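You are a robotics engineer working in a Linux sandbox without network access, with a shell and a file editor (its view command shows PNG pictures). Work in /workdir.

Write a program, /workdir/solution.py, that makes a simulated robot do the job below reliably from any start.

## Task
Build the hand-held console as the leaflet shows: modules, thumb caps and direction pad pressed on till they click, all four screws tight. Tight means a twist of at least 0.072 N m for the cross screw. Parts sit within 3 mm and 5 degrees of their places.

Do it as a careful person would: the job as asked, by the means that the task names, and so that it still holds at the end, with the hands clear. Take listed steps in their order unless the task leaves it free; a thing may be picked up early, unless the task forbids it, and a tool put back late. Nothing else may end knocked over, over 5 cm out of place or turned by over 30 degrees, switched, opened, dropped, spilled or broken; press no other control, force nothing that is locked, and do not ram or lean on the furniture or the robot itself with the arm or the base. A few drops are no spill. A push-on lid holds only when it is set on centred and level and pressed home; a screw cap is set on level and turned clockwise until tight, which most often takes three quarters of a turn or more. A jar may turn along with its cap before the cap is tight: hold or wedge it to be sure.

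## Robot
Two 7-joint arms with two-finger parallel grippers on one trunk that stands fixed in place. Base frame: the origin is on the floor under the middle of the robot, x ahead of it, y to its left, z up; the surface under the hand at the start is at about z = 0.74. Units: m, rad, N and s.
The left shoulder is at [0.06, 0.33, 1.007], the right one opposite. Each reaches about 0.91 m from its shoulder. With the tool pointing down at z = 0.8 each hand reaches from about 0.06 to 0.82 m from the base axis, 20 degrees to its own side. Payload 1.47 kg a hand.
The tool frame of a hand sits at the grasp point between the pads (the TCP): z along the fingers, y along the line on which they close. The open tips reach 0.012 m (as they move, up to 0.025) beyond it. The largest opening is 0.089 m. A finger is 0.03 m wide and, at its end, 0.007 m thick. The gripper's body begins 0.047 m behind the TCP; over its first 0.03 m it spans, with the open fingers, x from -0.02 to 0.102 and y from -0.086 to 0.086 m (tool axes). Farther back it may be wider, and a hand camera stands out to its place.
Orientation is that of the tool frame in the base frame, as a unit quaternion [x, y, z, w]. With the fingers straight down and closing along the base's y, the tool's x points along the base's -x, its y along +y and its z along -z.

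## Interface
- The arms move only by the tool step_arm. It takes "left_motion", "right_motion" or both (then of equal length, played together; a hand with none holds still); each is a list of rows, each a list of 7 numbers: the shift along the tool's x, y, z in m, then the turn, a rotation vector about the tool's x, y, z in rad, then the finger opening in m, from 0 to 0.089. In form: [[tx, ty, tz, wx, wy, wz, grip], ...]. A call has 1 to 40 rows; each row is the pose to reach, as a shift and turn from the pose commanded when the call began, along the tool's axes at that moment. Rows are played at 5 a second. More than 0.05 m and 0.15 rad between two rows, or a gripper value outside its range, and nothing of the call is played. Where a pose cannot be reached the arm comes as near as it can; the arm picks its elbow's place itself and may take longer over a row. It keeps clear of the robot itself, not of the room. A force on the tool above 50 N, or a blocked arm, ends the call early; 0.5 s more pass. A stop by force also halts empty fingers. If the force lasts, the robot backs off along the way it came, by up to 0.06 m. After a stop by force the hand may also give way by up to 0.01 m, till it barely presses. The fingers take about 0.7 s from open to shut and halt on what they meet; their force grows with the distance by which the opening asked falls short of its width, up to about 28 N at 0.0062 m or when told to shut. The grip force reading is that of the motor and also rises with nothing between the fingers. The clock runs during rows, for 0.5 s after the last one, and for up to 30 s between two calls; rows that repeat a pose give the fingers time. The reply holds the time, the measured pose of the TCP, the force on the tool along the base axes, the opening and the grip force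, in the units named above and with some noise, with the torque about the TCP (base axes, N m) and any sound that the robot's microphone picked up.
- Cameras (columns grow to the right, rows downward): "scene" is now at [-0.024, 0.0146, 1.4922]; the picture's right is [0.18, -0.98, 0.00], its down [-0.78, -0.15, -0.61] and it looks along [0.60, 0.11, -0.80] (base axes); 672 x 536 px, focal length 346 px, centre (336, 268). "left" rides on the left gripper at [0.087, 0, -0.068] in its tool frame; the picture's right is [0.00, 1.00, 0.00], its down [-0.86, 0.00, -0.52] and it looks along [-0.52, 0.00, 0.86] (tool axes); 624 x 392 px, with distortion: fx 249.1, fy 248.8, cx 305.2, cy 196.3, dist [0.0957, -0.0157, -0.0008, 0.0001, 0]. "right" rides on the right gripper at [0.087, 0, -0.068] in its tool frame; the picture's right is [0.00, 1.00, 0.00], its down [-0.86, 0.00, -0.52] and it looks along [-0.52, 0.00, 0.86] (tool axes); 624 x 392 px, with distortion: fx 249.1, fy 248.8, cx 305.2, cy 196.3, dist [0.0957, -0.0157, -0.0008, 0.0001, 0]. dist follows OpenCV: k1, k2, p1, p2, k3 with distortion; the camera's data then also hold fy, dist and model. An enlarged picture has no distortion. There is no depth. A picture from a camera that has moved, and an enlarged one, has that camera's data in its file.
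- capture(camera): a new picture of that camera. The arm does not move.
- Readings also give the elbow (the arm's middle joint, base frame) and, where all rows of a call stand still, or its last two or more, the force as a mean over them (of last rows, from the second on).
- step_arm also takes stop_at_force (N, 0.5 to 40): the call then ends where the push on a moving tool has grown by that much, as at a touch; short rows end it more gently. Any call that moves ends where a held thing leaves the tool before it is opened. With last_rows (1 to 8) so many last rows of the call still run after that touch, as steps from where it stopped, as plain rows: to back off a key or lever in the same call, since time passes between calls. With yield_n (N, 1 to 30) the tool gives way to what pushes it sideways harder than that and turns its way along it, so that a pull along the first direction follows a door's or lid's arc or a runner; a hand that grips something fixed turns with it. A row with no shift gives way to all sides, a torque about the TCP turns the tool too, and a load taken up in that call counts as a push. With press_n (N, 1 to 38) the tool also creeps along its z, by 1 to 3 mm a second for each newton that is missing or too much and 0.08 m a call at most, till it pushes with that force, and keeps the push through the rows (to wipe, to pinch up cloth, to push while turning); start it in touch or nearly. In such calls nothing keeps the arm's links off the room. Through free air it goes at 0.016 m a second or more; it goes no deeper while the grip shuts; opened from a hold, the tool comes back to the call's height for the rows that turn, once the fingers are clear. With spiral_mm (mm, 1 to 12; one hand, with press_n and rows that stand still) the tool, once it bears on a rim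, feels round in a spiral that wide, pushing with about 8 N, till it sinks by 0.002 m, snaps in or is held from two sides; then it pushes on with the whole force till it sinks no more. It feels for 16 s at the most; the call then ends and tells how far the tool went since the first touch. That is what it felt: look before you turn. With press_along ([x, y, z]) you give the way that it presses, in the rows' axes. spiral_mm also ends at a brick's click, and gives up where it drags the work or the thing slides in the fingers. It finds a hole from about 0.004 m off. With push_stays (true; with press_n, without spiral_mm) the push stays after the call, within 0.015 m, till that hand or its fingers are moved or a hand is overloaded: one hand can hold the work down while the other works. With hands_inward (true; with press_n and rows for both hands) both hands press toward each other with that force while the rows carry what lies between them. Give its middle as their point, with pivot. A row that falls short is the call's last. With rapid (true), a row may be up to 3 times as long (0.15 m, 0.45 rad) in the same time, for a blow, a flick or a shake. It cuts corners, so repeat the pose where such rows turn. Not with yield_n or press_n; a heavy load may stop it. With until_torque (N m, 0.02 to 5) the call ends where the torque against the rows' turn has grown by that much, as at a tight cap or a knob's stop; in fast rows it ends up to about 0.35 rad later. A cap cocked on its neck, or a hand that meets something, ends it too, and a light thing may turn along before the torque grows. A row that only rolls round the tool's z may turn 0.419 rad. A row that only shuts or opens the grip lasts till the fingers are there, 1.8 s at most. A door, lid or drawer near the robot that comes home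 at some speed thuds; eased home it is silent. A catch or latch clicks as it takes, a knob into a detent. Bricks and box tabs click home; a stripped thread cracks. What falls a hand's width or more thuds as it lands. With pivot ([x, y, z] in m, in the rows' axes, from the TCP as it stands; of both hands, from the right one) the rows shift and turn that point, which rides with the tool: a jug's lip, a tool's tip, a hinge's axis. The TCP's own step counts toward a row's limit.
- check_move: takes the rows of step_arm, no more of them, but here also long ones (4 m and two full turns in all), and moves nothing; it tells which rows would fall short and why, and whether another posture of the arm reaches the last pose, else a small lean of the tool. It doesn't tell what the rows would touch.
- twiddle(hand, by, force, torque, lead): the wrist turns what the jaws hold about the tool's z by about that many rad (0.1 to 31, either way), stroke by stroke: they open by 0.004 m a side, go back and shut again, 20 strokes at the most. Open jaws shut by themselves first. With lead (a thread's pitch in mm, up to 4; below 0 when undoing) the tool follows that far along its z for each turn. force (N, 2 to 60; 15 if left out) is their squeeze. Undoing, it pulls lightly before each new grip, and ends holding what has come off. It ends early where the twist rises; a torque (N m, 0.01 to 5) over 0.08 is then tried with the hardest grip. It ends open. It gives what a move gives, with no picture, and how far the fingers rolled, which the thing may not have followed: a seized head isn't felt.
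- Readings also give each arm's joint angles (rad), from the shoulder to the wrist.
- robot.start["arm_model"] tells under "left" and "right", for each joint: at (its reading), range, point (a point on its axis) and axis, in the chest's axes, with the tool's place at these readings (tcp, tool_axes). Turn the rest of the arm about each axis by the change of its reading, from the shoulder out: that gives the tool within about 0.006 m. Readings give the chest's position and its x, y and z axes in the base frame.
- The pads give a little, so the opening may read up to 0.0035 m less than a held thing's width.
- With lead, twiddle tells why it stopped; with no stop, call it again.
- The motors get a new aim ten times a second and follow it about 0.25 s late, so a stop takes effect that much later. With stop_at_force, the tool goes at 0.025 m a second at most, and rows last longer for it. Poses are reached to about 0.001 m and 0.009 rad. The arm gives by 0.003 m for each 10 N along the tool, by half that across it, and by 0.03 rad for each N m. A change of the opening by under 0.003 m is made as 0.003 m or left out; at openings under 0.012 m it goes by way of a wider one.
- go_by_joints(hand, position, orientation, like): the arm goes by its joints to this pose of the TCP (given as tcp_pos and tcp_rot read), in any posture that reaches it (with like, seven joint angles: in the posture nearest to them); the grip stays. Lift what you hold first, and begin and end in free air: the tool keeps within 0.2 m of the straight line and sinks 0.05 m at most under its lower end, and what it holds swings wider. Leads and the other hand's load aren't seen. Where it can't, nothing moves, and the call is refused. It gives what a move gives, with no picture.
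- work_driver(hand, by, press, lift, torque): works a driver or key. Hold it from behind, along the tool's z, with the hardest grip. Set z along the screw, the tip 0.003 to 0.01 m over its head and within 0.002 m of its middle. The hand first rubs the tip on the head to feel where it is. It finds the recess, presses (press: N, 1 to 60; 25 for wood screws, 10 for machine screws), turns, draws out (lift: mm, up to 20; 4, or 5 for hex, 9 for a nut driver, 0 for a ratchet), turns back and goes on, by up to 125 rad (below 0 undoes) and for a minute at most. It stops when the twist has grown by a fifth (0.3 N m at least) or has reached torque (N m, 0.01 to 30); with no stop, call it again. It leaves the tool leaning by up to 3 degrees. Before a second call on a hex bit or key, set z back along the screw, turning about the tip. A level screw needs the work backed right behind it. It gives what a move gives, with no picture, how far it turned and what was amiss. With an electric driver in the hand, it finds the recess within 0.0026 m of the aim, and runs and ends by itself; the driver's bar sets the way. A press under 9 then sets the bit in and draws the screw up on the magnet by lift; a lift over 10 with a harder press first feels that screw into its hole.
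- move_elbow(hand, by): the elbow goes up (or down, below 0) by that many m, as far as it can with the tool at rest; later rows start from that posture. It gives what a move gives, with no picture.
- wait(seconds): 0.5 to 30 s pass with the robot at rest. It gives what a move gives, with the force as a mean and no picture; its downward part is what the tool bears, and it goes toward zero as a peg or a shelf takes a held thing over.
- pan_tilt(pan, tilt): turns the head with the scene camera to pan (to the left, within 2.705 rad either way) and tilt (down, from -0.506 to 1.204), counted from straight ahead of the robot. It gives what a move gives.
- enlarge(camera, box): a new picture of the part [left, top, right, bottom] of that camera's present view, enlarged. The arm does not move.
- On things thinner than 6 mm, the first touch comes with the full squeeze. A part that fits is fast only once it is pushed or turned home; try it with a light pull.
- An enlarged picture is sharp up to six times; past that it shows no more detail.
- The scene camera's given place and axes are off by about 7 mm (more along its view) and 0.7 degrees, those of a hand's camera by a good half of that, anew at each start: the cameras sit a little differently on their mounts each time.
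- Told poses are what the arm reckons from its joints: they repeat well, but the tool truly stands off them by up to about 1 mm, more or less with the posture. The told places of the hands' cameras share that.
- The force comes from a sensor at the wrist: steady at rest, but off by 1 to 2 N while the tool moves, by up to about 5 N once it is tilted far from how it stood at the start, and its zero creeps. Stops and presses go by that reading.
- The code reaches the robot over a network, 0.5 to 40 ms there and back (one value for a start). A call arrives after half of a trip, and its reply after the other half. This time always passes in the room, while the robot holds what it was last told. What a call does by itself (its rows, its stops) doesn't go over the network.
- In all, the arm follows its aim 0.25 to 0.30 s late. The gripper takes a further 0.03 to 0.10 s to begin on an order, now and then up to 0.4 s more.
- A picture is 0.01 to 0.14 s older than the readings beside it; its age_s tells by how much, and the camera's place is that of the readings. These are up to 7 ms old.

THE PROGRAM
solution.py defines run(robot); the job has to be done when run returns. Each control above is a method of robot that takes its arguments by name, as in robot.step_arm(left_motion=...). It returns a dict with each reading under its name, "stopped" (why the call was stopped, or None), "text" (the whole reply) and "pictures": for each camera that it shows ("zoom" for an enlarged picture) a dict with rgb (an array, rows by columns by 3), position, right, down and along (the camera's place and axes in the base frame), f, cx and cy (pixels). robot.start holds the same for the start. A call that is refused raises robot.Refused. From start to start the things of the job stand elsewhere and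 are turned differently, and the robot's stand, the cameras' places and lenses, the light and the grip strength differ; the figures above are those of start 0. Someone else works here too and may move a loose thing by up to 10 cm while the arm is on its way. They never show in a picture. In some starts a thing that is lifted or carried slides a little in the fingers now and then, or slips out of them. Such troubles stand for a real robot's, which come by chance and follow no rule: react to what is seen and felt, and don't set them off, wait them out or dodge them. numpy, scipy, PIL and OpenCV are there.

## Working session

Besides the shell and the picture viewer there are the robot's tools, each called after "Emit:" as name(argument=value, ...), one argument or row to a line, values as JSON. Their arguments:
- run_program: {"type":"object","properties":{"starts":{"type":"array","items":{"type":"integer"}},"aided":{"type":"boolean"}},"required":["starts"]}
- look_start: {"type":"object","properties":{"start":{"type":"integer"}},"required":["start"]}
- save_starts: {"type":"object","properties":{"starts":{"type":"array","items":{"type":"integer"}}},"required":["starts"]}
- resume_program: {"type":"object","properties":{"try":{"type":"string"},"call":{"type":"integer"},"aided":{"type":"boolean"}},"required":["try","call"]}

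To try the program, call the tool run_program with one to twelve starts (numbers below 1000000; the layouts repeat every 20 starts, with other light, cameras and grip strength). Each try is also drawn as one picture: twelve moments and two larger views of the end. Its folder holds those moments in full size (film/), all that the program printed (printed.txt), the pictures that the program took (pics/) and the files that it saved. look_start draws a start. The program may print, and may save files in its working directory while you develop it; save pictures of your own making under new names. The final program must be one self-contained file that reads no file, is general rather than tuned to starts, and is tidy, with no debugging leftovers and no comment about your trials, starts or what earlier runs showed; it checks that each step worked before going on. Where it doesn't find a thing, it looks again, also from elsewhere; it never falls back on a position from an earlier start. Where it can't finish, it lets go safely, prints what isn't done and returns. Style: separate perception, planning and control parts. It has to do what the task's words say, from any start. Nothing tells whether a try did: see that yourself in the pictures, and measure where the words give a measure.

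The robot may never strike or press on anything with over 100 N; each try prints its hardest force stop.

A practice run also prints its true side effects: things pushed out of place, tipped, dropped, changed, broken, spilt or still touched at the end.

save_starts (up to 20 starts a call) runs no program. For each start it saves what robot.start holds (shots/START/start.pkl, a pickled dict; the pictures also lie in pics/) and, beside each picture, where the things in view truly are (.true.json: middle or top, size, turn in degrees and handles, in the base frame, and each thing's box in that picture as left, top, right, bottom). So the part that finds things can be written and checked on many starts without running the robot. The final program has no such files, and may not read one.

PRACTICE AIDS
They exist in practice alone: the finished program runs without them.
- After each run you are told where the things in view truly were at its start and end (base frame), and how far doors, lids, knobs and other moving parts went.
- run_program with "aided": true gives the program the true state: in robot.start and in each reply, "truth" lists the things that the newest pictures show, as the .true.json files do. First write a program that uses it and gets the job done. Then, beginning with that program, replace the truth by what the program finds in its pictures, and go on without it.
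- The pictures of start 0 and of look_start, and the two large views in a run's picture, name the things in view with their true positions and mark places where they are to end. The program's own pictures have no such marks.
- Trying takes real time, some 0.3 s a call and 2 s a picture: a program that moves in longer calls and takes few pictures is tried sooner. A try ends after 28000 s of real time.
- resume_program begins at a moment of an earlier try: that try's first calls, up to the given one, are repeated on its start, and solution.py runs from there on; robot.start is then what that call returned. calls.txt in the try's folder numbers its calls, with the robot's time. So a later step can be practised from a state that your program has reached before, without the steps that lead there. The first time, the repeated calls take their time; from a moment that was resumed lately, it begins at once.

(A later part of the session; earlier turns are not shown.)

```bash
cd /workdir && wc -l src/*.py && cat src/a_geometry.py src/b_models.py
```

```text
    99 src/a_geometry.py
   280 src/b_models.py
   255 src/c_vision.py
   325 src/d_survey.py
   489 src/e_planning.py
   349 src/f_control.py
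   738 src/g_job.py
  2535 total
"""Builds the hand-held console of the leaflet with a two-armed robot.

Parts of this file: geometry, part models, perception, planning, control and the job itself.
Lengths are in metres, except in the part models, which are written in millimetres.
"""
import itertools

import cv2
import numpy as np
from scipy.optimize import least_squares
from scipy.spatial.transform import Rotation

# ======================================================================== geometry

MM = 0.001
UP = np.array([0.0, 0.0, 1.0])


def unit(v):
    v = np.asarray(v, float)
    return v / np.maximum(np.linalg.norm(v, axis=-1, keepdims=True), 1e-12)


def wrap(angle, period=2 * np.pi):
    return (angle + period / 2) % period - period / 2


def rotation(axis, angle):
    x, y, z = axis
    k = np.array([[0, -z, y], [z, 0, -x], [-y, x, 0]])
    return np.eye(3) + np.sin(angle) * k + (1 - np.cos(angle)) * (k @ k)


def frame(rot=None, pos=(0, 0, 0)):
    t = np.eye(4)
    t[:3, :3] = np.eye(3) if rot is None else rot
    t[:3, 3] = pos
    return t


def shift(x=0.0, y=0.0, z=0.0):
    return frame(None, (x, y, z))


def turn_x(angle):
    return frame(rotation((1, 0, 0), angle))


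def turn_y(angle):
    return frame(rotation((0, 1, 0), angle))


def turn_z(angle):
    return frame(rotation((0, 0, 1), angle))


def flat(x, y, z, yaw):
    return shift(x, y, z) @ turn_z(yaw)


def twist(six):
    """The frame given by a shift and a rotation vector."""
    return frame(Rotation.from_rotvec(six[3:]).as_matrix(), six[:3])


def untwist(t):
    return np.r_[t[:3, 3], Rotation.from_matrix(t[:3, :3]).as_rotvec()]


def inverse(t):
    return frame(t[:3, :3].T, -t[:3, :3].T @ t[:3, 3])


def apply(t, points):
    return np.asarray(points, float) @ t[:3, :3].T + t[:3, 3]


def yaw_of(t):
    return float(np.arctan2(t[1, 0], t[0, 0]))


def tilt_of(t):
    return float(np.arccos(np.clip(t[2, 2], -1, 1)))


def levelled(t):
    return flat(*t[:3, 3], yaw_of(t))


def spun(pose, toward):
    """The pose turned about its own z until its x points as near as can be along the given direction."""
    x, y, _ = np.asarray(toward) @ pose[:3, :3]
    return pose @ turn_z(np.arctan2(y, x))


def apart(a, b):
    """Distance between two frames in the plane of the bench."""
    return float(np.linalg.norm(a[:2, 3] - b[:2, 3]))


# ======================================================================== part models
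# A part's frame has its origin in the middle of its underside. In the finished console x points to
# the player's right and y away from the player.

ALWAYS, OUTWARD, INWARD = 0, 1, -1


def outline_line(a, b, z, seen=ALWAYS, weight=1.0):
    """Points on a level edge from a to b, whose outside lies to the right."""
    a, b = np.array(a, float), np.array(b, float)
    length = np.linalg.norm(b - a)
    count = int(np.clip(length / 2.0, 2, 26))
    margin = min(0.25, 1.5 / length)
    along = unit(b - a)
    return [(*(a + s * (b - a)), z, along[1], -along[0], seen, weight)
            for s in np.linspace(margin, 1 - margin, count)]


def outline_polygon(corners, z, seen=ALWAYS, weight=1.0):
    return [point for a, b in zip(corners, corners[1:] + corners[:1])
            for point in outline_line(a, b, z, seen, weight)]


def outline_rect(x, y, length, width, z, seen=ALWAYS, weight=1.0):
    corners = [(x + sx * length / 2, y + sy * width / 2) for sx, sy in ((-1, -1), (1, -1), (1, 1), (-1, 1))]
    return outline_polygon(corners, z, seen, weight)


def outline_circle(x, y, diameter, z, seen=ALWAYS, weight=1.0, least=10):
    angles = np.linspace(0, 2 * np.pi, int(np.clip(diameter * 1.6, least, 40)), endpoint=False)
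    return [(x + diameter / 2 * np.cos(a), y + diameter / 2 * np.sin(a), z, np.cos(a), np.sin(a), seen, weight)
            for a in angles]


def cutout(outline, *measures, top=28, bottom=25):
    """The rims of an opening in a plate. Where the opening's wall is in sight, its lower rim is the clear one."""
    return outline(*measures, top, ALWAYS, 0.3) + outline(*measures, top, OUTWARD) + outline(*measures, bottom, INWARD)


def box(x, y, length, width, bottom, top):
    return x, y, length / 2, width / 2, bottom, top, 0


def cylinder(x, y, diameter, bottom, top):
    return x, y, diameter / 2, diameter / 2, bottom, top, 1


def both_sides(make, places):
    return [item for x, y in places for side in (-1, 1) for item in make(side * x, y)]


class Shape:
    """The visible edges and the solid blocks of a part, with what helps to recognise it.

    `body` is the shape that is fitted in free space, and `own` its pose in this one's frame.
    """

    def __init__(self, name, size, edges, solids, period=2 * np.pi, tint=None, rests=(0,), hides_edges=True):
        edges = np.array(edges, float)
        self.name = name
        self.size = np.array(size) * MM
        self.radius = float(np.hypot(*self.size[:2]) / 2)
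        self.points = edges[:, :3] * MM
        self.normals = np.c_[edges[:, 3:5], np.zeros(len(edges))]
        self.tangents = np.cross(UP, self.normals)
        self.seen = edges[:, 5]
        self.weights = edges[:, 6]
        self.solids = np.array(solids, float) * ([MM] * 6 + [1])
        self.shields = self.solids if hides_edges else []
        self.period = period
        self.tint = tint
        self.rests = np.array(rests) * MM
        self.body, self.own = self, np.eye(4)

    def edges(self, pose, eye):
        """Edge points and their directions in the base frame, and which of them face the eye."""
        points = apply(pose, self.points)
        facing = np.sum(unit(eye - points) * (self.normals @ pose[:3, :3].T), axis=1)
        return points, self.tangents @ pose[:3, :3].T, (self.seen == ALWAYS) | (facing * self.seen > 0.2)


SCREW_HOLES = [(sx * 110.65, sy * 45.65) for sx, sy in ((-1, -1), (1, 1), (1, -1), (-1, 1))]
CORNERS = [(110.65, -45.65), (110.65, 45.65)]
STUDS = [(94, -22), (94, 30), (20, -22), (20, 33)]
BUTTONS = [(86, -8.4), (86, -23.6), (78.4, -16), (93.6, -16)]

BACK = Shape(
    "back shell", (240, 110, 39),
    outline_rect(0, 0, 240.2, 110.1, 14) + outline_rect(0, 0, 234.1, 104.1, 13.8)
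    + both_sides(lambda x, y: outline_rect(x, y, 5.2, 5.2, 39.1, weight=2), CORNERS)
    + both_sides(lambda x, y: outline_circle(x, y, 6.85, 13), STUDS)
    + both_sides(lambda x, y: outline_circle(x, y, 32, 6.6, weight=0.3), [(57.5, -31)])
    + outline_rect(0, 7, 64.6, 40, 7, weight=0.3),
    [box(0, 0, 240, 110, 0, 3), box(0, -53.5, 240, 3, 0, 14), box(0, 53.5, 240, 3, 0, 14),
     box(-118.5, 0, 3, 110, 0, 14), box(118.5, 0, 3, 110, 0, 14)]
    + both_sides(lambda x, y: [box(x, y, 12, 12, 0, 39)], CORNERS)
    + both_sides(lambda x, y: [cylinder(x, y, 7, 0, 13)], STUDS + [(64, 4)]),
    tint="pale")

BOARD = Shape(
    "main board", (204, 64, 32),
    outline_rect(0, 0, 204, 64.1, 1.5)
    + both_sides(lambda x, y: outline_circle(x, y, 4.5, 1.7, weight=2), [(64, 0)])
    + outline_rect(-23.75, 17, 37.2, 4.9, 8.6) + outline_rect(-23.75, -17, 37.2, 4.9, 8.6)
    + outline_rect(33.15, 14, 21.9, 4.9, 8.6) + outline_rect(33.15, -14, 21.9, 4.9, 8.6)
    + outline_rect(7.95, 0, 13.9, 25.8, 11.1)
    + both_sides(lambda x, y: outline_rect(x, y, 15.9, 15.7, 13.6), [(86, 19)])
    + outline_circle(-86, -16, 18.1, 10.1) + outline_circle(-86, -16, 10, 22.1)
    + outline_circle(86, -16, 28.6, 1.7, OUTWARD)
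    + [point for x, y in BUTTONS for point in outline_circle(x, y, 8.5, 32.1)],
    [box(0, 0, 204, 64, 0, 1.6), box(7.95, 0, 14, 26, 1.6, 11), cylinder(86, -16, 28.6, 1.6, 28),
     cylinder(-86, -16, 18, 1.6, 10), cylinder(-86, -16, 10, 1.6, 22)]
    + [box(x, side * y, length, 4.9, 1.6, 8.6) for x, y, length in ((-23.75, 17, 37.2), (33.15, 14, 21.9))
       for side in (-1, 1)]
    + [cylinder(x, y, 8.5, 28, 32) for x, y in BUTTONS]
    + both_sides(lambda x, y: [box(x, y, 16, 16, 1.6, 13.6), cylinder(x, y, 4, 13, 31)], [(86, 19)])
    + both_sides(lambda x, y: [box(x, y, 9, 9, 1.6, 24.5)], [(47.5, 26.5), (47.5, -26.5)]),
    tint="green", rests=(14, 0))

FRONT = Shape(
    "front shell", (240, 110, 28),
    outline_rect(0, 0, 240.2, 109.9, 28) + cutout(outline_rect, 0, 4, 94.2, 54.1)
    + both_sides(lambda x, y: cutout(outline_circle, x, y, 31), [(86, -12)])
    + both_sides(lambda x, y: cutout(outline_circle, x, y, 21.7), [(86, 23)])
    + both_sides(lambda x, y: outline_circle(x, y, 5.5, 28.2, weight=2), CORNERS),
    [box(0, -39, 240, 32, 0, 28), box(0, 43, 240, 24, 0, 28), box(-83.5, 0, 73, 110, 0, 28),
     box(83.5, 0, 73, 110, 0, 28)],
    tint="teal", hides_edges=False)

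SCREEN = Shape(
    "screen", (100, 58, 6),
    outline_rect(0, 0, 99.2, 57.4, 6.1) + outline_rect(0, 0, 99.8, 58, 0, OUTWARD, 0.5),
    [box(0, 0, 100, 58, 0, 6)], period=np.pi, tint="dark", rests=(14, 0))

BATTERY = Shape(
    "battery", (60, 36, 9.4),
    outline_rect(0, 0, 58, 34.8, 9.4) + outline_rect(0, 0, 59.9, 36, 0, OUTWARD, 0.5)
    + outline_line((-21.6, -17), (-21.6, 17), 9.4, weight=0.5),
    [box(0, 0, 60, 36, 0, 9)], tint="yellow")

SPEAKER = Shape(
    "speaker", (28, 28, 8.6),
    outline_circle(0, 0, 27.9, 8.6) + outline_circle(0, 0, 24.8, 8.6, weight=0.5),
    [cylinder(0, 0, 28, 0, 8.6)], period=0, tint="dark")

PROCESSOR = Shape(
    "processor module", (40, 40, 15),
    outline_rect(0, 0, 40, 40, 7.6) + outline_rect(0, -17.6, 10.1, 3.15, 7.7, weight=2)
    + [point for fin in np.linspace(-9.475, 9.475, 6) for x in (fin - 0.525, fin + 0.525)
       for point in outline_line((x, -10), (x, 10), 14.6, weight=0.3)],
    [box(0, 0, 40, 40, 6, 7.6), box(0, 0, 20, 20, 7.6, 14.6)], tint="blue")

AMPLIFIER = Shape(
    "amplifier module", (24, 34, 15),
    outline_rect(0, 0, 24, 34, 7.6) + outline_rect(0, -14.6, 10.1, 3.15, 7.7, weight=2)
    + both_sides(lambda x, y: outline_circle(x, y, 6.9, 14.4), [(4.4, 3)]),
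    [box(0, 0, 24, 34, 6, 7.6)] + both_sides(lambda x, y: [cylinder(x, y, 6.9, 7.6, 14.4)], [(4.4, 3)]),
    tint="red")

CAP = Shape(
    "thumb cap", (19, 19, 15),
    outline_circle(0, 0, 19, 15) + outline_circle(0, 0, 14.8, 0, OUTWARD, 0.5),
    [cylinder(0, 0, 19, 12.5, 15), cylinder(0, 0, 14.8, 0, 13)], period=0, tint="dark")

PAD = Shape(
    "direction pad", (27, 27, 14),
    [point for k in range(4) for a, b, z in (((4.3, -4.3), (13.5, -4.3), 14), ((13.5, -4.3), (13.5, 4.3), 13.4),
                                            ((13.5, 4.3), (4.3, 4.3), 14))
     for point in outline_line(*apply(turn_z(k * np.pi / 2), [(*a, 0), (*b, 0)])[:, :2], z)],
    [box(0, 0, 27, 8.6, 6, 13.6), box(0, 0, 8.6, 27, 6, 13.6), cylinder(0, 0, 16.5, 0, 6)],
    period=np.pi / 2, tint="orange")

LEAFLET_LEAN = np.radians(28)
LEAFLET = Shape(
    "leaflet", (60, 420, 260),
    [point for y in (-210, -105, 0, 105) for point in outline_line((0, y), (0, y + 105), 0)]
    + [(z * np.tan(LEAFLET_LEAN), side * 210, z, 0, side, ALWAYS, 4) for z in (6, 12, 18, 24) for side in (-1, 1)],
    [box(75, 0, 150, 430, 0, 300)])


class Turned(Shape):
    """A round thing about its own z. Its flanks, given as heights and radii, show as outlines from any side."""

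    def __init__(self, name, size, rims, flanks, spacing, solids):
        super().__init__(name, size, rims, solids, period=0)
        self.flanks = np.array([(z, r0 + (z - z0) * (r1 - r0) / (z1 - z0), (r1 - r0) / (z1 - z0))
                                for flank in flanks for (z0, r0), (z1, r1) in zip(flank, flank[1:])
                                for z in np.arange(z0 + min(spacing, z1 - z0) / 2, z1, spacing)]) * [MM, MM, 1]
        self.weights = np.r_[self.weights, np.ones(2 * len(self.flanks))]

    def edges(self, pose, eye):
        points, tangents, visible = super().edges(pose, eye)
        x, y, z = apply(inverse(pose), eye)
        heights, radii, slopes = np.tile(self.flanks, (2, 1)).T
        grazing = (radii + slopes * (z - heights)) / max(np.hypot(x, y), 1e-6)
        angles = np.arctan2(y, x) + np.repeat((-1, 1), len(self.flanks)) * np.arccos(np.clip(grazing, -1, 1))
        outward = np.c_[np.cos(angles), np.sin(angles), np.zeros(len(angles))]
        return (np.r_[points, apply(pose, outward * radii[:, None] + heights[:, None] * UP)],
                np.r_[tangents, unit(UP + slopes[:, None] * outward) @ pose[:3, :3].T],
                np.r_[visible, np.abs(grazing) < 0.95])


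class Lying(Shape):
    """A round thing at rest on the bench, seen from above: a level shape whose x runs from its tip to its back."""

    def __init__(self, turned, own, size, solids, tint):
        points, tangents, visible = turned.edges(own, UP)
        visible &= ~hidden(points, UP, turned.solids, own)
        rows = [(*point / MM, *unit(np.cross(tangent, UP))[:2], ALWAYS, 1)
                for point, tangent in zip(points[visible], tangents[visible])]
        super().__init__(turned.name, size, rows, solids, tint=tint)
        self.body, self.own = turned, own


def finger_reach(width):
    """How far the finger tips stand beyond the TCP at this opening."""
    return float(np.sqrt(0.055 ** 2 - (width / 2 - 0.009) ** 2) - 0.030)


def gripper_solids(width):
    """The fingers and their links in the tool frame."""
    half, tip = width / 2 / MM, finger_reach(width) / MM
    solids = [solid for side in (-1, 1) for solid in (
        box(0, side * (half + 3.5), 31, 8, tip - 38, tip + 0.5),
        box(0, side * (half + 10.5), 19, 8, tip - 48, tip - 8.5),
        box(0, side * (half / 2 + 28), 30, half + 50, -50, tip - 42))]
    return np.array(solids, float) * ([MM] * 6 + [1])


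def hidden(points, eye, solids, pose, inset=0.4 * MM):
    """Which points lie behind one of the solids, seen from the eye."""
    local = inverse(pose)
    start = apply(local, points)[:, None]
    ray = apply(local, eye) - start
    ray = np.where(np.abs(ray) < 1e-9, 1e-9, ray)
    centre = np.c_[solids[:, :2], solids[:, 4:6].mean(axis=1)]
    half = np.c_[solids[:, 2:4], (solids[:, 5] - solids[:, 4]) / 2] - inset
    ends = np.sort([(centre - half - start) / ray, (centre + half - start) / ray], axis=0)
    enter, leave = np.maximum(ends[0].max(axis=2), 0), np.minimum(ends[1].min(axis=2), 1)
    offset, level = (start - centre)[..., :2], ray[..., :2]
    nearest = np.clip(-(offset * level).sum(axis=2) / (level ** 2).sum(axis=2), enter, leave)
    through_round = np.linalg.norm(offset + nearest[..., None] * level, axis=2) < half[:, 0]
    return ((enter < leave) & ((solids[:, 6] == 0) | through_round)).any(axis=1)


def clearance(points, solids, pose):
    """The least distance from the points to the solids; below zero inside."""
    local = apply(inverse(pose), points)[:, None]
    side = np.abs(local[..., :2] - solids[:, :2])
    gap_box = side - solids[:, 2:4]
    gap_box = np.linalg.norm(np.maximum(gap_box, 0), axis=2) + np.minimum(gap_box.max(axis=2), 0)
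    gap = np.where(solids[:, 6] > 0, np.linalg.norm(side, axis=2) - solids[:, 2], gap_box)
    rise = np.maximum(local[..., 2] - solids[:, 5], solids[:, 4] - local[..., 2])
    return float((np.hypot(np.maximum(gap, 0), np.maximum(rise, 0)) + np.minimum(np.maximum(gap, rise), 0)).min())


SCREW_TIP, SCREW_TOP = -9.5 * MM, 2.5 * MM
SCREW = Turned(
    "screw", (9, 9, 12),
    outline_circle(0, 0, 8.9, -1.5, OUTWARD, least=20) + outline_circle(0, 0, 8.9, 1.1, OUTWARD, least=20)
    + outline_circle(0, 0, 7.35, 2.5, weight=0.5, least=20) + outline_circle(0, 0, 5.7, 2.5, weight=0.5, least=20)
    + outline_circle(0, 0, 3.4, -9.5, OUTWARD, 0.7),
    [[(-8.4, 2.35), (-2.8, 2.35)], [(-1.55, 4.45), (1.2, 4.45)]], 0.75, [cylinder(0, 0, 8.6, -1.5, 2.2)])
LYING_SCREW = Lying(SCREW, shift(z=4.74 * MM) @ turn_y(np.radians(71.3)), (20, 9, 9), [box(-3.5, 0, 13, 9, 0, 9)],
                    "metal")

DRIVER_TIP = -103.3 * MM
BLADE_RIM = outline_circle(0, 0, 6, -87.7, OUTWARD, 3, least=20)
BLADE_FLANKS = [[(-103, 1.2), (-101.5, 2.4), (-99, 2.9), (-88, 2.9)], [(-87, 3), (-6, 3)]]
HANDLE_FLANK = [(0, 10), (1.5, 11.8), (4.5, 13), (9, 13.1), (15, 12.3), (23, 12.5), (30, 13.8), (40, 15.5), (50, 16.2),
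                (86, 16.5), (92, 16.2), (96, 15), (99, 12.3), (101, 8.5)]
DRIVER_SOLIDS = [cylinder(0, 0, 5.6, -98, 0), cylinder(0, 0, 23.6, 2, 36), cylinder(0, 0, 29.5, 38, 93)]
BLADE = Turned("blade", (6, 6, 103), BLADE_RIM, BLADE_FLANKS, 2.5, DRIVER_SOLIDS)
DRIVER = Turned(
    "screwdriver", (33, 33, 205),
    BLADE_RIM + outline_circle(0, 0, 24.6, 23.4, OUTWARD) + outline_circle(0, 0, 32, 85.7, OUTWARD),
    BLADE_FLANKS + [HANDLE_FLANK], 2.5, DRIVER_SOLIDS)
LYING_DRIVER = Lying(DRIVER, shift(z=11.3 * MM) @ turn_y(np.radians(86.3)), (205, 33, 32),
                     [box(-52, 0, 100, 6, 0, 14), box(50, 0, 104, 32, 0, 31)], "yellow")
```

```bash
cd /workdir && cat src/c_vision.py
```

```text
# ======================================================================== perception: pictures and edges

FEWEST_EDGES = 20


def disc(diameter):
    size = max(1, int(diameter)) | 1
    return cv2.getStructuringElement(cv2.MORPH_ELLIPSE, (size, size))


class View:
    """One picture without distortion, with the place of its camera."""

    def __init__(self, picture, mount=None, covers=()):
        axes = Rotation.from_matrix(np.c_[picture["right"], picture["down"], picture["along"]]).as_matrix()
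        self.told = frame(axes, picture["position"])
        self.mount = np.eye(4) if mount is None else mount
        self.focal = float(picture["f"])
        self.centre = np.array([picture["cx"], picture["cy"]]) - 0.5
        self.rgb = np.asarray(picture["rgb"])
        gain = 120.0 / np.clip(np.percentile(self.rgb, 70), 60, 200)
        self.image = cv2.GaussianBlur(np.sqrt(self.rgb.astype(np.float32) * np.float32(255 * gain)), (0, 0), 0.9)
        self.covers = list(covers)
        change = np.linalg.norm(self.image[:, 2:] - self.image[:, :-2], axis=2) / 2
        self.grain = float(np.percentile(change, 30))

    @property
    def camera(self):
        return self.told @ self.mount

    @property
    def eye(self):
        return self.camera[:3, 3]

    def project(self, points):
        local = apply(inverse(self.camera), points)
        depth = np.maximum(local[..., 2], 1e-3)
        return local[..., :2] / depth[..., None] * self.focal + self.centre, depth

    def on_plane(self, pixels, height):
        pixels = np.asarray(pixels, float)
        rays = np.concatenate([(pixels - self.centre) / self.focal, np.ones_like(pixels[..., :1])], axis=-1)
        rays = rays @ self.camera[:3, :3].T
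        return self.eye + rays * ((height - self.eye[2]) / rays[..., 2:])

    def inside(self, pixels, margin=4):
        rows, columns = self.image.shape[:2]
        return np.all((pixels >= margin) & (pixels <= [columns - 1 - margin, rows - 1 - margin]), axis=-1)

    def sample(self, pixels, image=None):
        pixels = np.asarray(pixels, np.float32)
        grid = pixels.reshape(pixels.shape[0], -1, 2)
        values = cv2.remap(self.image if image is None else image, grid, None, cv2.INTER_LINEAR,
                           borderMode=cv2.BORDER_REPLICATE)
        return values.reshape(pixels.shape[:-1] + (-1,))

    def masked(self, pixels):
        """Which pixels show the robot's own fingers."""
        if not self.covers:
            return np.zeros(pixels.shape[:-1], bool)
        mask = np.zeros(self.image.shape[:2], np.uint8)
        signs = np.array(list(itertools.product((-1, 1), (-1, 1), (0, 1))))
        for solids, pose in self.covers:
            for x, y, hx, hy, bottom, top, _ in solids:
                corners = [x, y, bottom] + signs * [hx, hy, top - bottom]
                outline = np.clip(self.project(apply(pose, corners))[0], -2e4, 2e4).astype(np.int32)
                cv2.fillConvexPoly(mask, cv2.convexHull(outline), 255)
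        return self.sample(pixels, cv2.dilate(mask, np.ones((9, 9), np.uint8)))[..., 0] > 0


class Plan:
    """The pictures redrawn from above on a level plane: rows run along y, columns along x."""

    def __init__(self, views, low, high, height, step):
        self.low, self.step, self.height, self.eye = np.array(low, float), step, height, views[0].eye
        xs, ys = (np.arange(a, b + step / 2, step) for a, b in zip(low, high))
        self.points = np.stack([*np.meshgrid(xs, ys), np.full((len(ys), len(xs)), height)], axis=-1)
        total = np.zeros(self.points.shape, np.float32)
        weight = np.zeros(self.points.shape[:2], np.float32)
        for view in views:
            pixels, depth = view.project(self.points)
            rows, columns = view.image.shape[:2]
            inward = np.minimum(pixels, [columns - 1, rows - 1] - pixels).min(axis=-1)
            share = np.clip(inward, 0, 40).astype(np.float32)
            if not share.any():
                continue
            spread = 0.45 * step * view.focal / np.median(depth)
            image = cv2.GaussianBlur(view.image, (0, 0), spread) if spread > 0.8 else view.image
            share *= ~view.masked(pixels)
            total += view.sample(pixels, image) * share[..., None]
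            weight += share
        self.valid = cv2.erode((weight > 0).astype(np.uint8), np.ones((3, 3), np.uint8)) > 0
        self.image = total / np.maximum(weight, 1e-6)[..., None]

    def cells(self, points):
        cells = np.round((np.asarray(points)[..., :2] - self.low) / self.step).astype(int)
        return np.clip(cells[..., 1], 0, self.valid.shape[0] - 1), np.clip(cells[..., 0], 0, self.valid.shape[1] - 1)

    def covered_by(self, shape, pose, margin):
        """The cells that a part hides from the camera."""
        mask = np.zeros(self.valid.shape, np.uint8)
        square = np.array(list(itertools.product((-1, 1), (-1, 1))))
        ring = np.array([(np.cos(a), np.sin(a)) for a in np.arange(16) * np.pi / 8])
        for x, y, hx, hy, bottom, top, is_round in shape.solids:
            rim = (ring if is_round else square) * [hx, hy] + [x, y]
            corners = apply(pose, [(*point, z) for point in rim for z in (0, top)])
            corners = self.eye + (corners - self.eye) * ((self.height - self.eye[2]) / (corners[:, 2:] - self.eye[2]))
            cells = np.round((corners[:, :2] - self.low) / self.step).astype(np.int32)
            cv2.fillConvexPoly(mask, cv2.convexHull(cells), 1)
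        return cv2.dilate(mask, disc(2 * margin / self.step)) > 0

    def tensor(self):
        gx, gy = (cv2.Sobel(self.image, cv2.CV_32F, *order, scale=0.125) * self.valid[..., None]
                  for order in ((1, 0), (0, 1)))
        return (gx * gx).sum(axis=2), (gy * gy).sum(axis=2), (gx * gy).sum(axis=2)

    def directions(self):
        """Edge directions as doubled angles, of length 1 at a clear edge and 0 on a plain surface."""
        xx, yy, xy = self.tensor()
        floor = max(2.5, 4 * np.sqrt(np.percentile((xx + yy)[self.valid], 30))) if self.valid.any() else 1.0
        thin = cv2.GaussianBlur(xx + yy, (0, 0), 1.0) * 0.5
        field = np.dstack([xx - yy, 2 * xy]) / (0.5 * (xx + yy) + thin + floor ** 2)[..., None]
        return field[..., 0] + 1j * field[..., 1]


def search(shape, views, low, high, base, step, yaws, count=3):
    """The level poses between two corners at which the shape's edges agree best with the pictures."""
    top = shape.seen == ALWAYS
    levels = np.round(shape.points[:, 2] / (1.5 * step)).astype(int)
    margin = int(shape.radius / step) + 3
    low, high = np.array(low, float), np.array(high, float)
    fields = {level: Plan(views, low - margin * step, high + margin * step,
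                          base + shape.points[top & (levels == level), 2].mean(), step).directions()
              for level in set(levels[top])}
    rows, columns = np.array(next(iter(fields.values())).shape) - 2 * margin
    fields = {level: np.ascontiguousarray(field.astype(np.complex64)) for level, field in fields.items()}
    weights = shape.weights[top] / shape.weights[top].sum()
    angles = np.arctan2(shape.normals[top, 1], shape.normals[top, 0])
    scores = np.empty((len(yaws), rows, columns), np.float32)
    for score, yaw in zip(scores, yaws):
        cells = np.round(apply(turn_z(yaw), shape.points[top])[:, :2] / step).astype(int) + margin
        total = np.zeros((rows, columns), np.complex64)
        for (i, j), level, factor in zip(cells, levels[top], weights * np.exp(-2j * (angles + yaw))):
            total += np.complex64(factor) * fields[level][j:j + rows, i:i + columns]
        score[:] = total.real
    found = []
    near = max(2, int(0.25 * shape.size[:2].min() / step))
    for _ in range(count):
        k, j, i = np.unravel_index(np.argmax(scores), scores.shape)
        if scores[k, j, i] <= 0:
            break
        found.append((float(scores[k, j, i]), flat(*(low + step * np.array([i, j])), base, yaws[k])))
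        alike = np.abs(wrap(np.array(yaws) - yaws[k], shape.period or 1e-6)) < 0.6
        scores[alike, max(0, j - near):j + near + 1, max(0, i - near):i + near + 1] = -1
    return found


def edge_matches(shape, pose, view, reach, blockers=()):
    """Looks across each visible edge point for the edge in the picture.

    Returns the points, the direction in which a point's shift changes its miss, the misses, the weights
    (zero where no edge shows) and the weight of all points that ought to show.
    """
    points, tangents, visible = shape.edges(pose, view.eye)
    pixels, depth = view.project(points)
    visible = visible & view.inside(pixels)
    for solids, place in [(shape.shields, pose), *view.covers, *blockers]:
        if visible.any() and len(solids):
            visible[visible] = ~hidden(points[visible], view.eye, solids, place)
    if not visible.any():
        return np.zeros((0, 3)), np.zeros((0, 3)), np.zeros(0), np.zeros(0), 0.0
    points, pixels, depth = points[visible], pixels[visible], depth[visible]
    along = unit(view.project(points + 1e-4 * tangents[visible])[0] - pixels)
    across = np.c_[-along[:, 1], along[:, 0]]
    span = max(2, int(np.ceil(reach * view.focal / np.median(depth))))
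    steps = np.arange(-span - 1, span + 2)
    grid = (pixels[:, None, None] + steps[:, None, None] * across[:, None, None]
            + np.array([-2.0, 0.0, 2.0])[:, None] * along[:, None, None])
    strip = view.sample(grid)
    profile = strip.mean(axis=2)
    lengthwise = np.linalg.norm(strip[:, 2:-2, 2] - strip[:, 2:-2, 0], axis=2) / 4
    change = np.linalg.norm(profile[:, 2:] - profile[:, :-2], axis=2) / 2
    before, peak, after = change[:, :-2], change[:, 1:-1], change[:, 2:]
    floor = max(1.2, 1.8 * view.grain)
    crest = (peak >= before) & (peak >= after) & (lengthwise < 0.45 * peak)
    merit = np.sqrt(peak) * np.exp(-0.8 * (steps[2:-2] / span) ** 2) * crest
    best = np.arange(len(points)), np.argmax(merit, axis=1)
    bend = np.minimum(before[best] - 2 * peak[best] + after[best], -1e-6)
    offset = steps[2:-2][best[1]] + np.clip(0.5 * (before[best] - after[best]) / bend, -0.5, 0.5)
    clear = (merit[best] > 0) * np.clip(peak[best] / floor - 1, 0, 1)
    slope = np.c_[across, -np.sum(across * (pixels - view.centre), axis=1) / view.focal]
    weights = shape.weights[visible]
    return points, slope @ view.camera[:3, :3].T, offset * depth / view.focal, weights * clear, float(weights.sum())


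class Fit:
    """A fitted pose, the share and the amount of the expected edges that agree with it, and its covariance."""

    def __init__(self, pose, quality, support, covariance):
        self.pose, self.quality, self.support, self.covariance = pose, quality, support, covariance


def fit(shape, pose, views, spread, reaches, blockers=()):
    """Moves the shape onto its edges. `spread` is the doubt about the pose, along and about its own axes."""
    start, stiffness = pose, 1 / np.array(spread, float) ** 2
    pixel = min(np.linalg.norm(view.eye - pose[:3, 3]) / view.focal for view in views)
    for reach in reaches:
        found = [edge_matches(shape, pose, view, reach, blockers) for view in views]
        points, slopes, misses, weights = (np.concatenate([f[k] for f in found]) for k in range(4))
        slopes, arms = slopes @ pose[:3, :3], apply(inverse(pose), points)
        jacobian = np.c_[slopes, np.cross(arms, slopes)]
        scale = max(reach / 3, 0.6 * pixel)
        gone, change = untwist(inverse(start) @ pose), np.zeros(6)
        for _ in range(6):
            robust = weights / (1 + ((misses - jacobian @ change) / scale) ** 2) / (2 * scale) ** 2
            normal = (jacobian.T * robust) @ jacobian + np.diag(stiffness)
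            change = np.linalg.solve(normal, (jacobian.T * robust) @ misses - stiffness * gone)
        pose = pose @ twist(change)
    tolerance = max(0.3 * MM, 1.0 * pixel)
    found = [edge_matches(shape, pose, view, 1.5 * tolerance, blockers) for view in views]
    agree = sum(float(np.sum(f[3] * (np.abs(f[2]) < tolerance))) for f in found)
    return Fit(pose, agree / max(sum(f[4] for f in found), FEWEST_EDGES), agree, np.linalg.inv(normal))


def camera_mount(sightings):
    """How a hand's camera truly sits against its told place, from fits of one still part seen from many sides.

    A sighting is the told camera frame, the mount assumed so far and the fit. Returns the mount, the part's
    pose and how far each sighting is left from it.
    """
    told = [sighting[0] for sighting in sightings]
    seen = [inverse(camera @ mount) @ result.pose for camera, mount, result in sightings]
    posture = np.diag([0.3 * MM] * 3 + [0.0015] * 3) ** 2
    weights = [np.linalg.cholesky(np.linalg.inv(result.covariance + posture)).T for _, _, result in sightings]
    start = sightings[0][2].pose

    def gaps(unknown):
        part = start @ twist(unknown[6:])
        return [untwist(inverse(camera @ twist(unknown[:6]) @ local) @ part) for camera, local in zip(told, seen)]

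    def misses(unknown):
        scaled = [weight @ gap for weight, gap in zip(weights, gaps(unknown))]
        return np.concatenate([*scaled, unknown[:6] / ([0.005] * 3 + [0.008] * 3)])

    unknown = least_squares(misses, np.zeros(12), x_scale=0.001, loss="soft_l1").x
    return twist(unknown[:6]), start @ twist(unknown[6:]), [np.linalg.norm(gap[:3]) for gap in gaps(unknown)]


def head_mount(landmarks):
    """How the head camera truly sits. A landmark is its told frame, a point in its own axes and that point's true place."""
    def misses(unknown):
        gaps = [np.cross(unit(seen), apply(inverse(told @ twist(unknown)), place)) / 0.002 for told, seen, place in landmarks]
        return np.concatenate([*(gap / (1 + gap @ gap / 4) ** 0.25 for gap in gaps), unknown / ([0.007] * 3 + [0.01] * 3)])
    return twist(least_squares(misses, np.zeros(6), x_scale=0.001).x)
```

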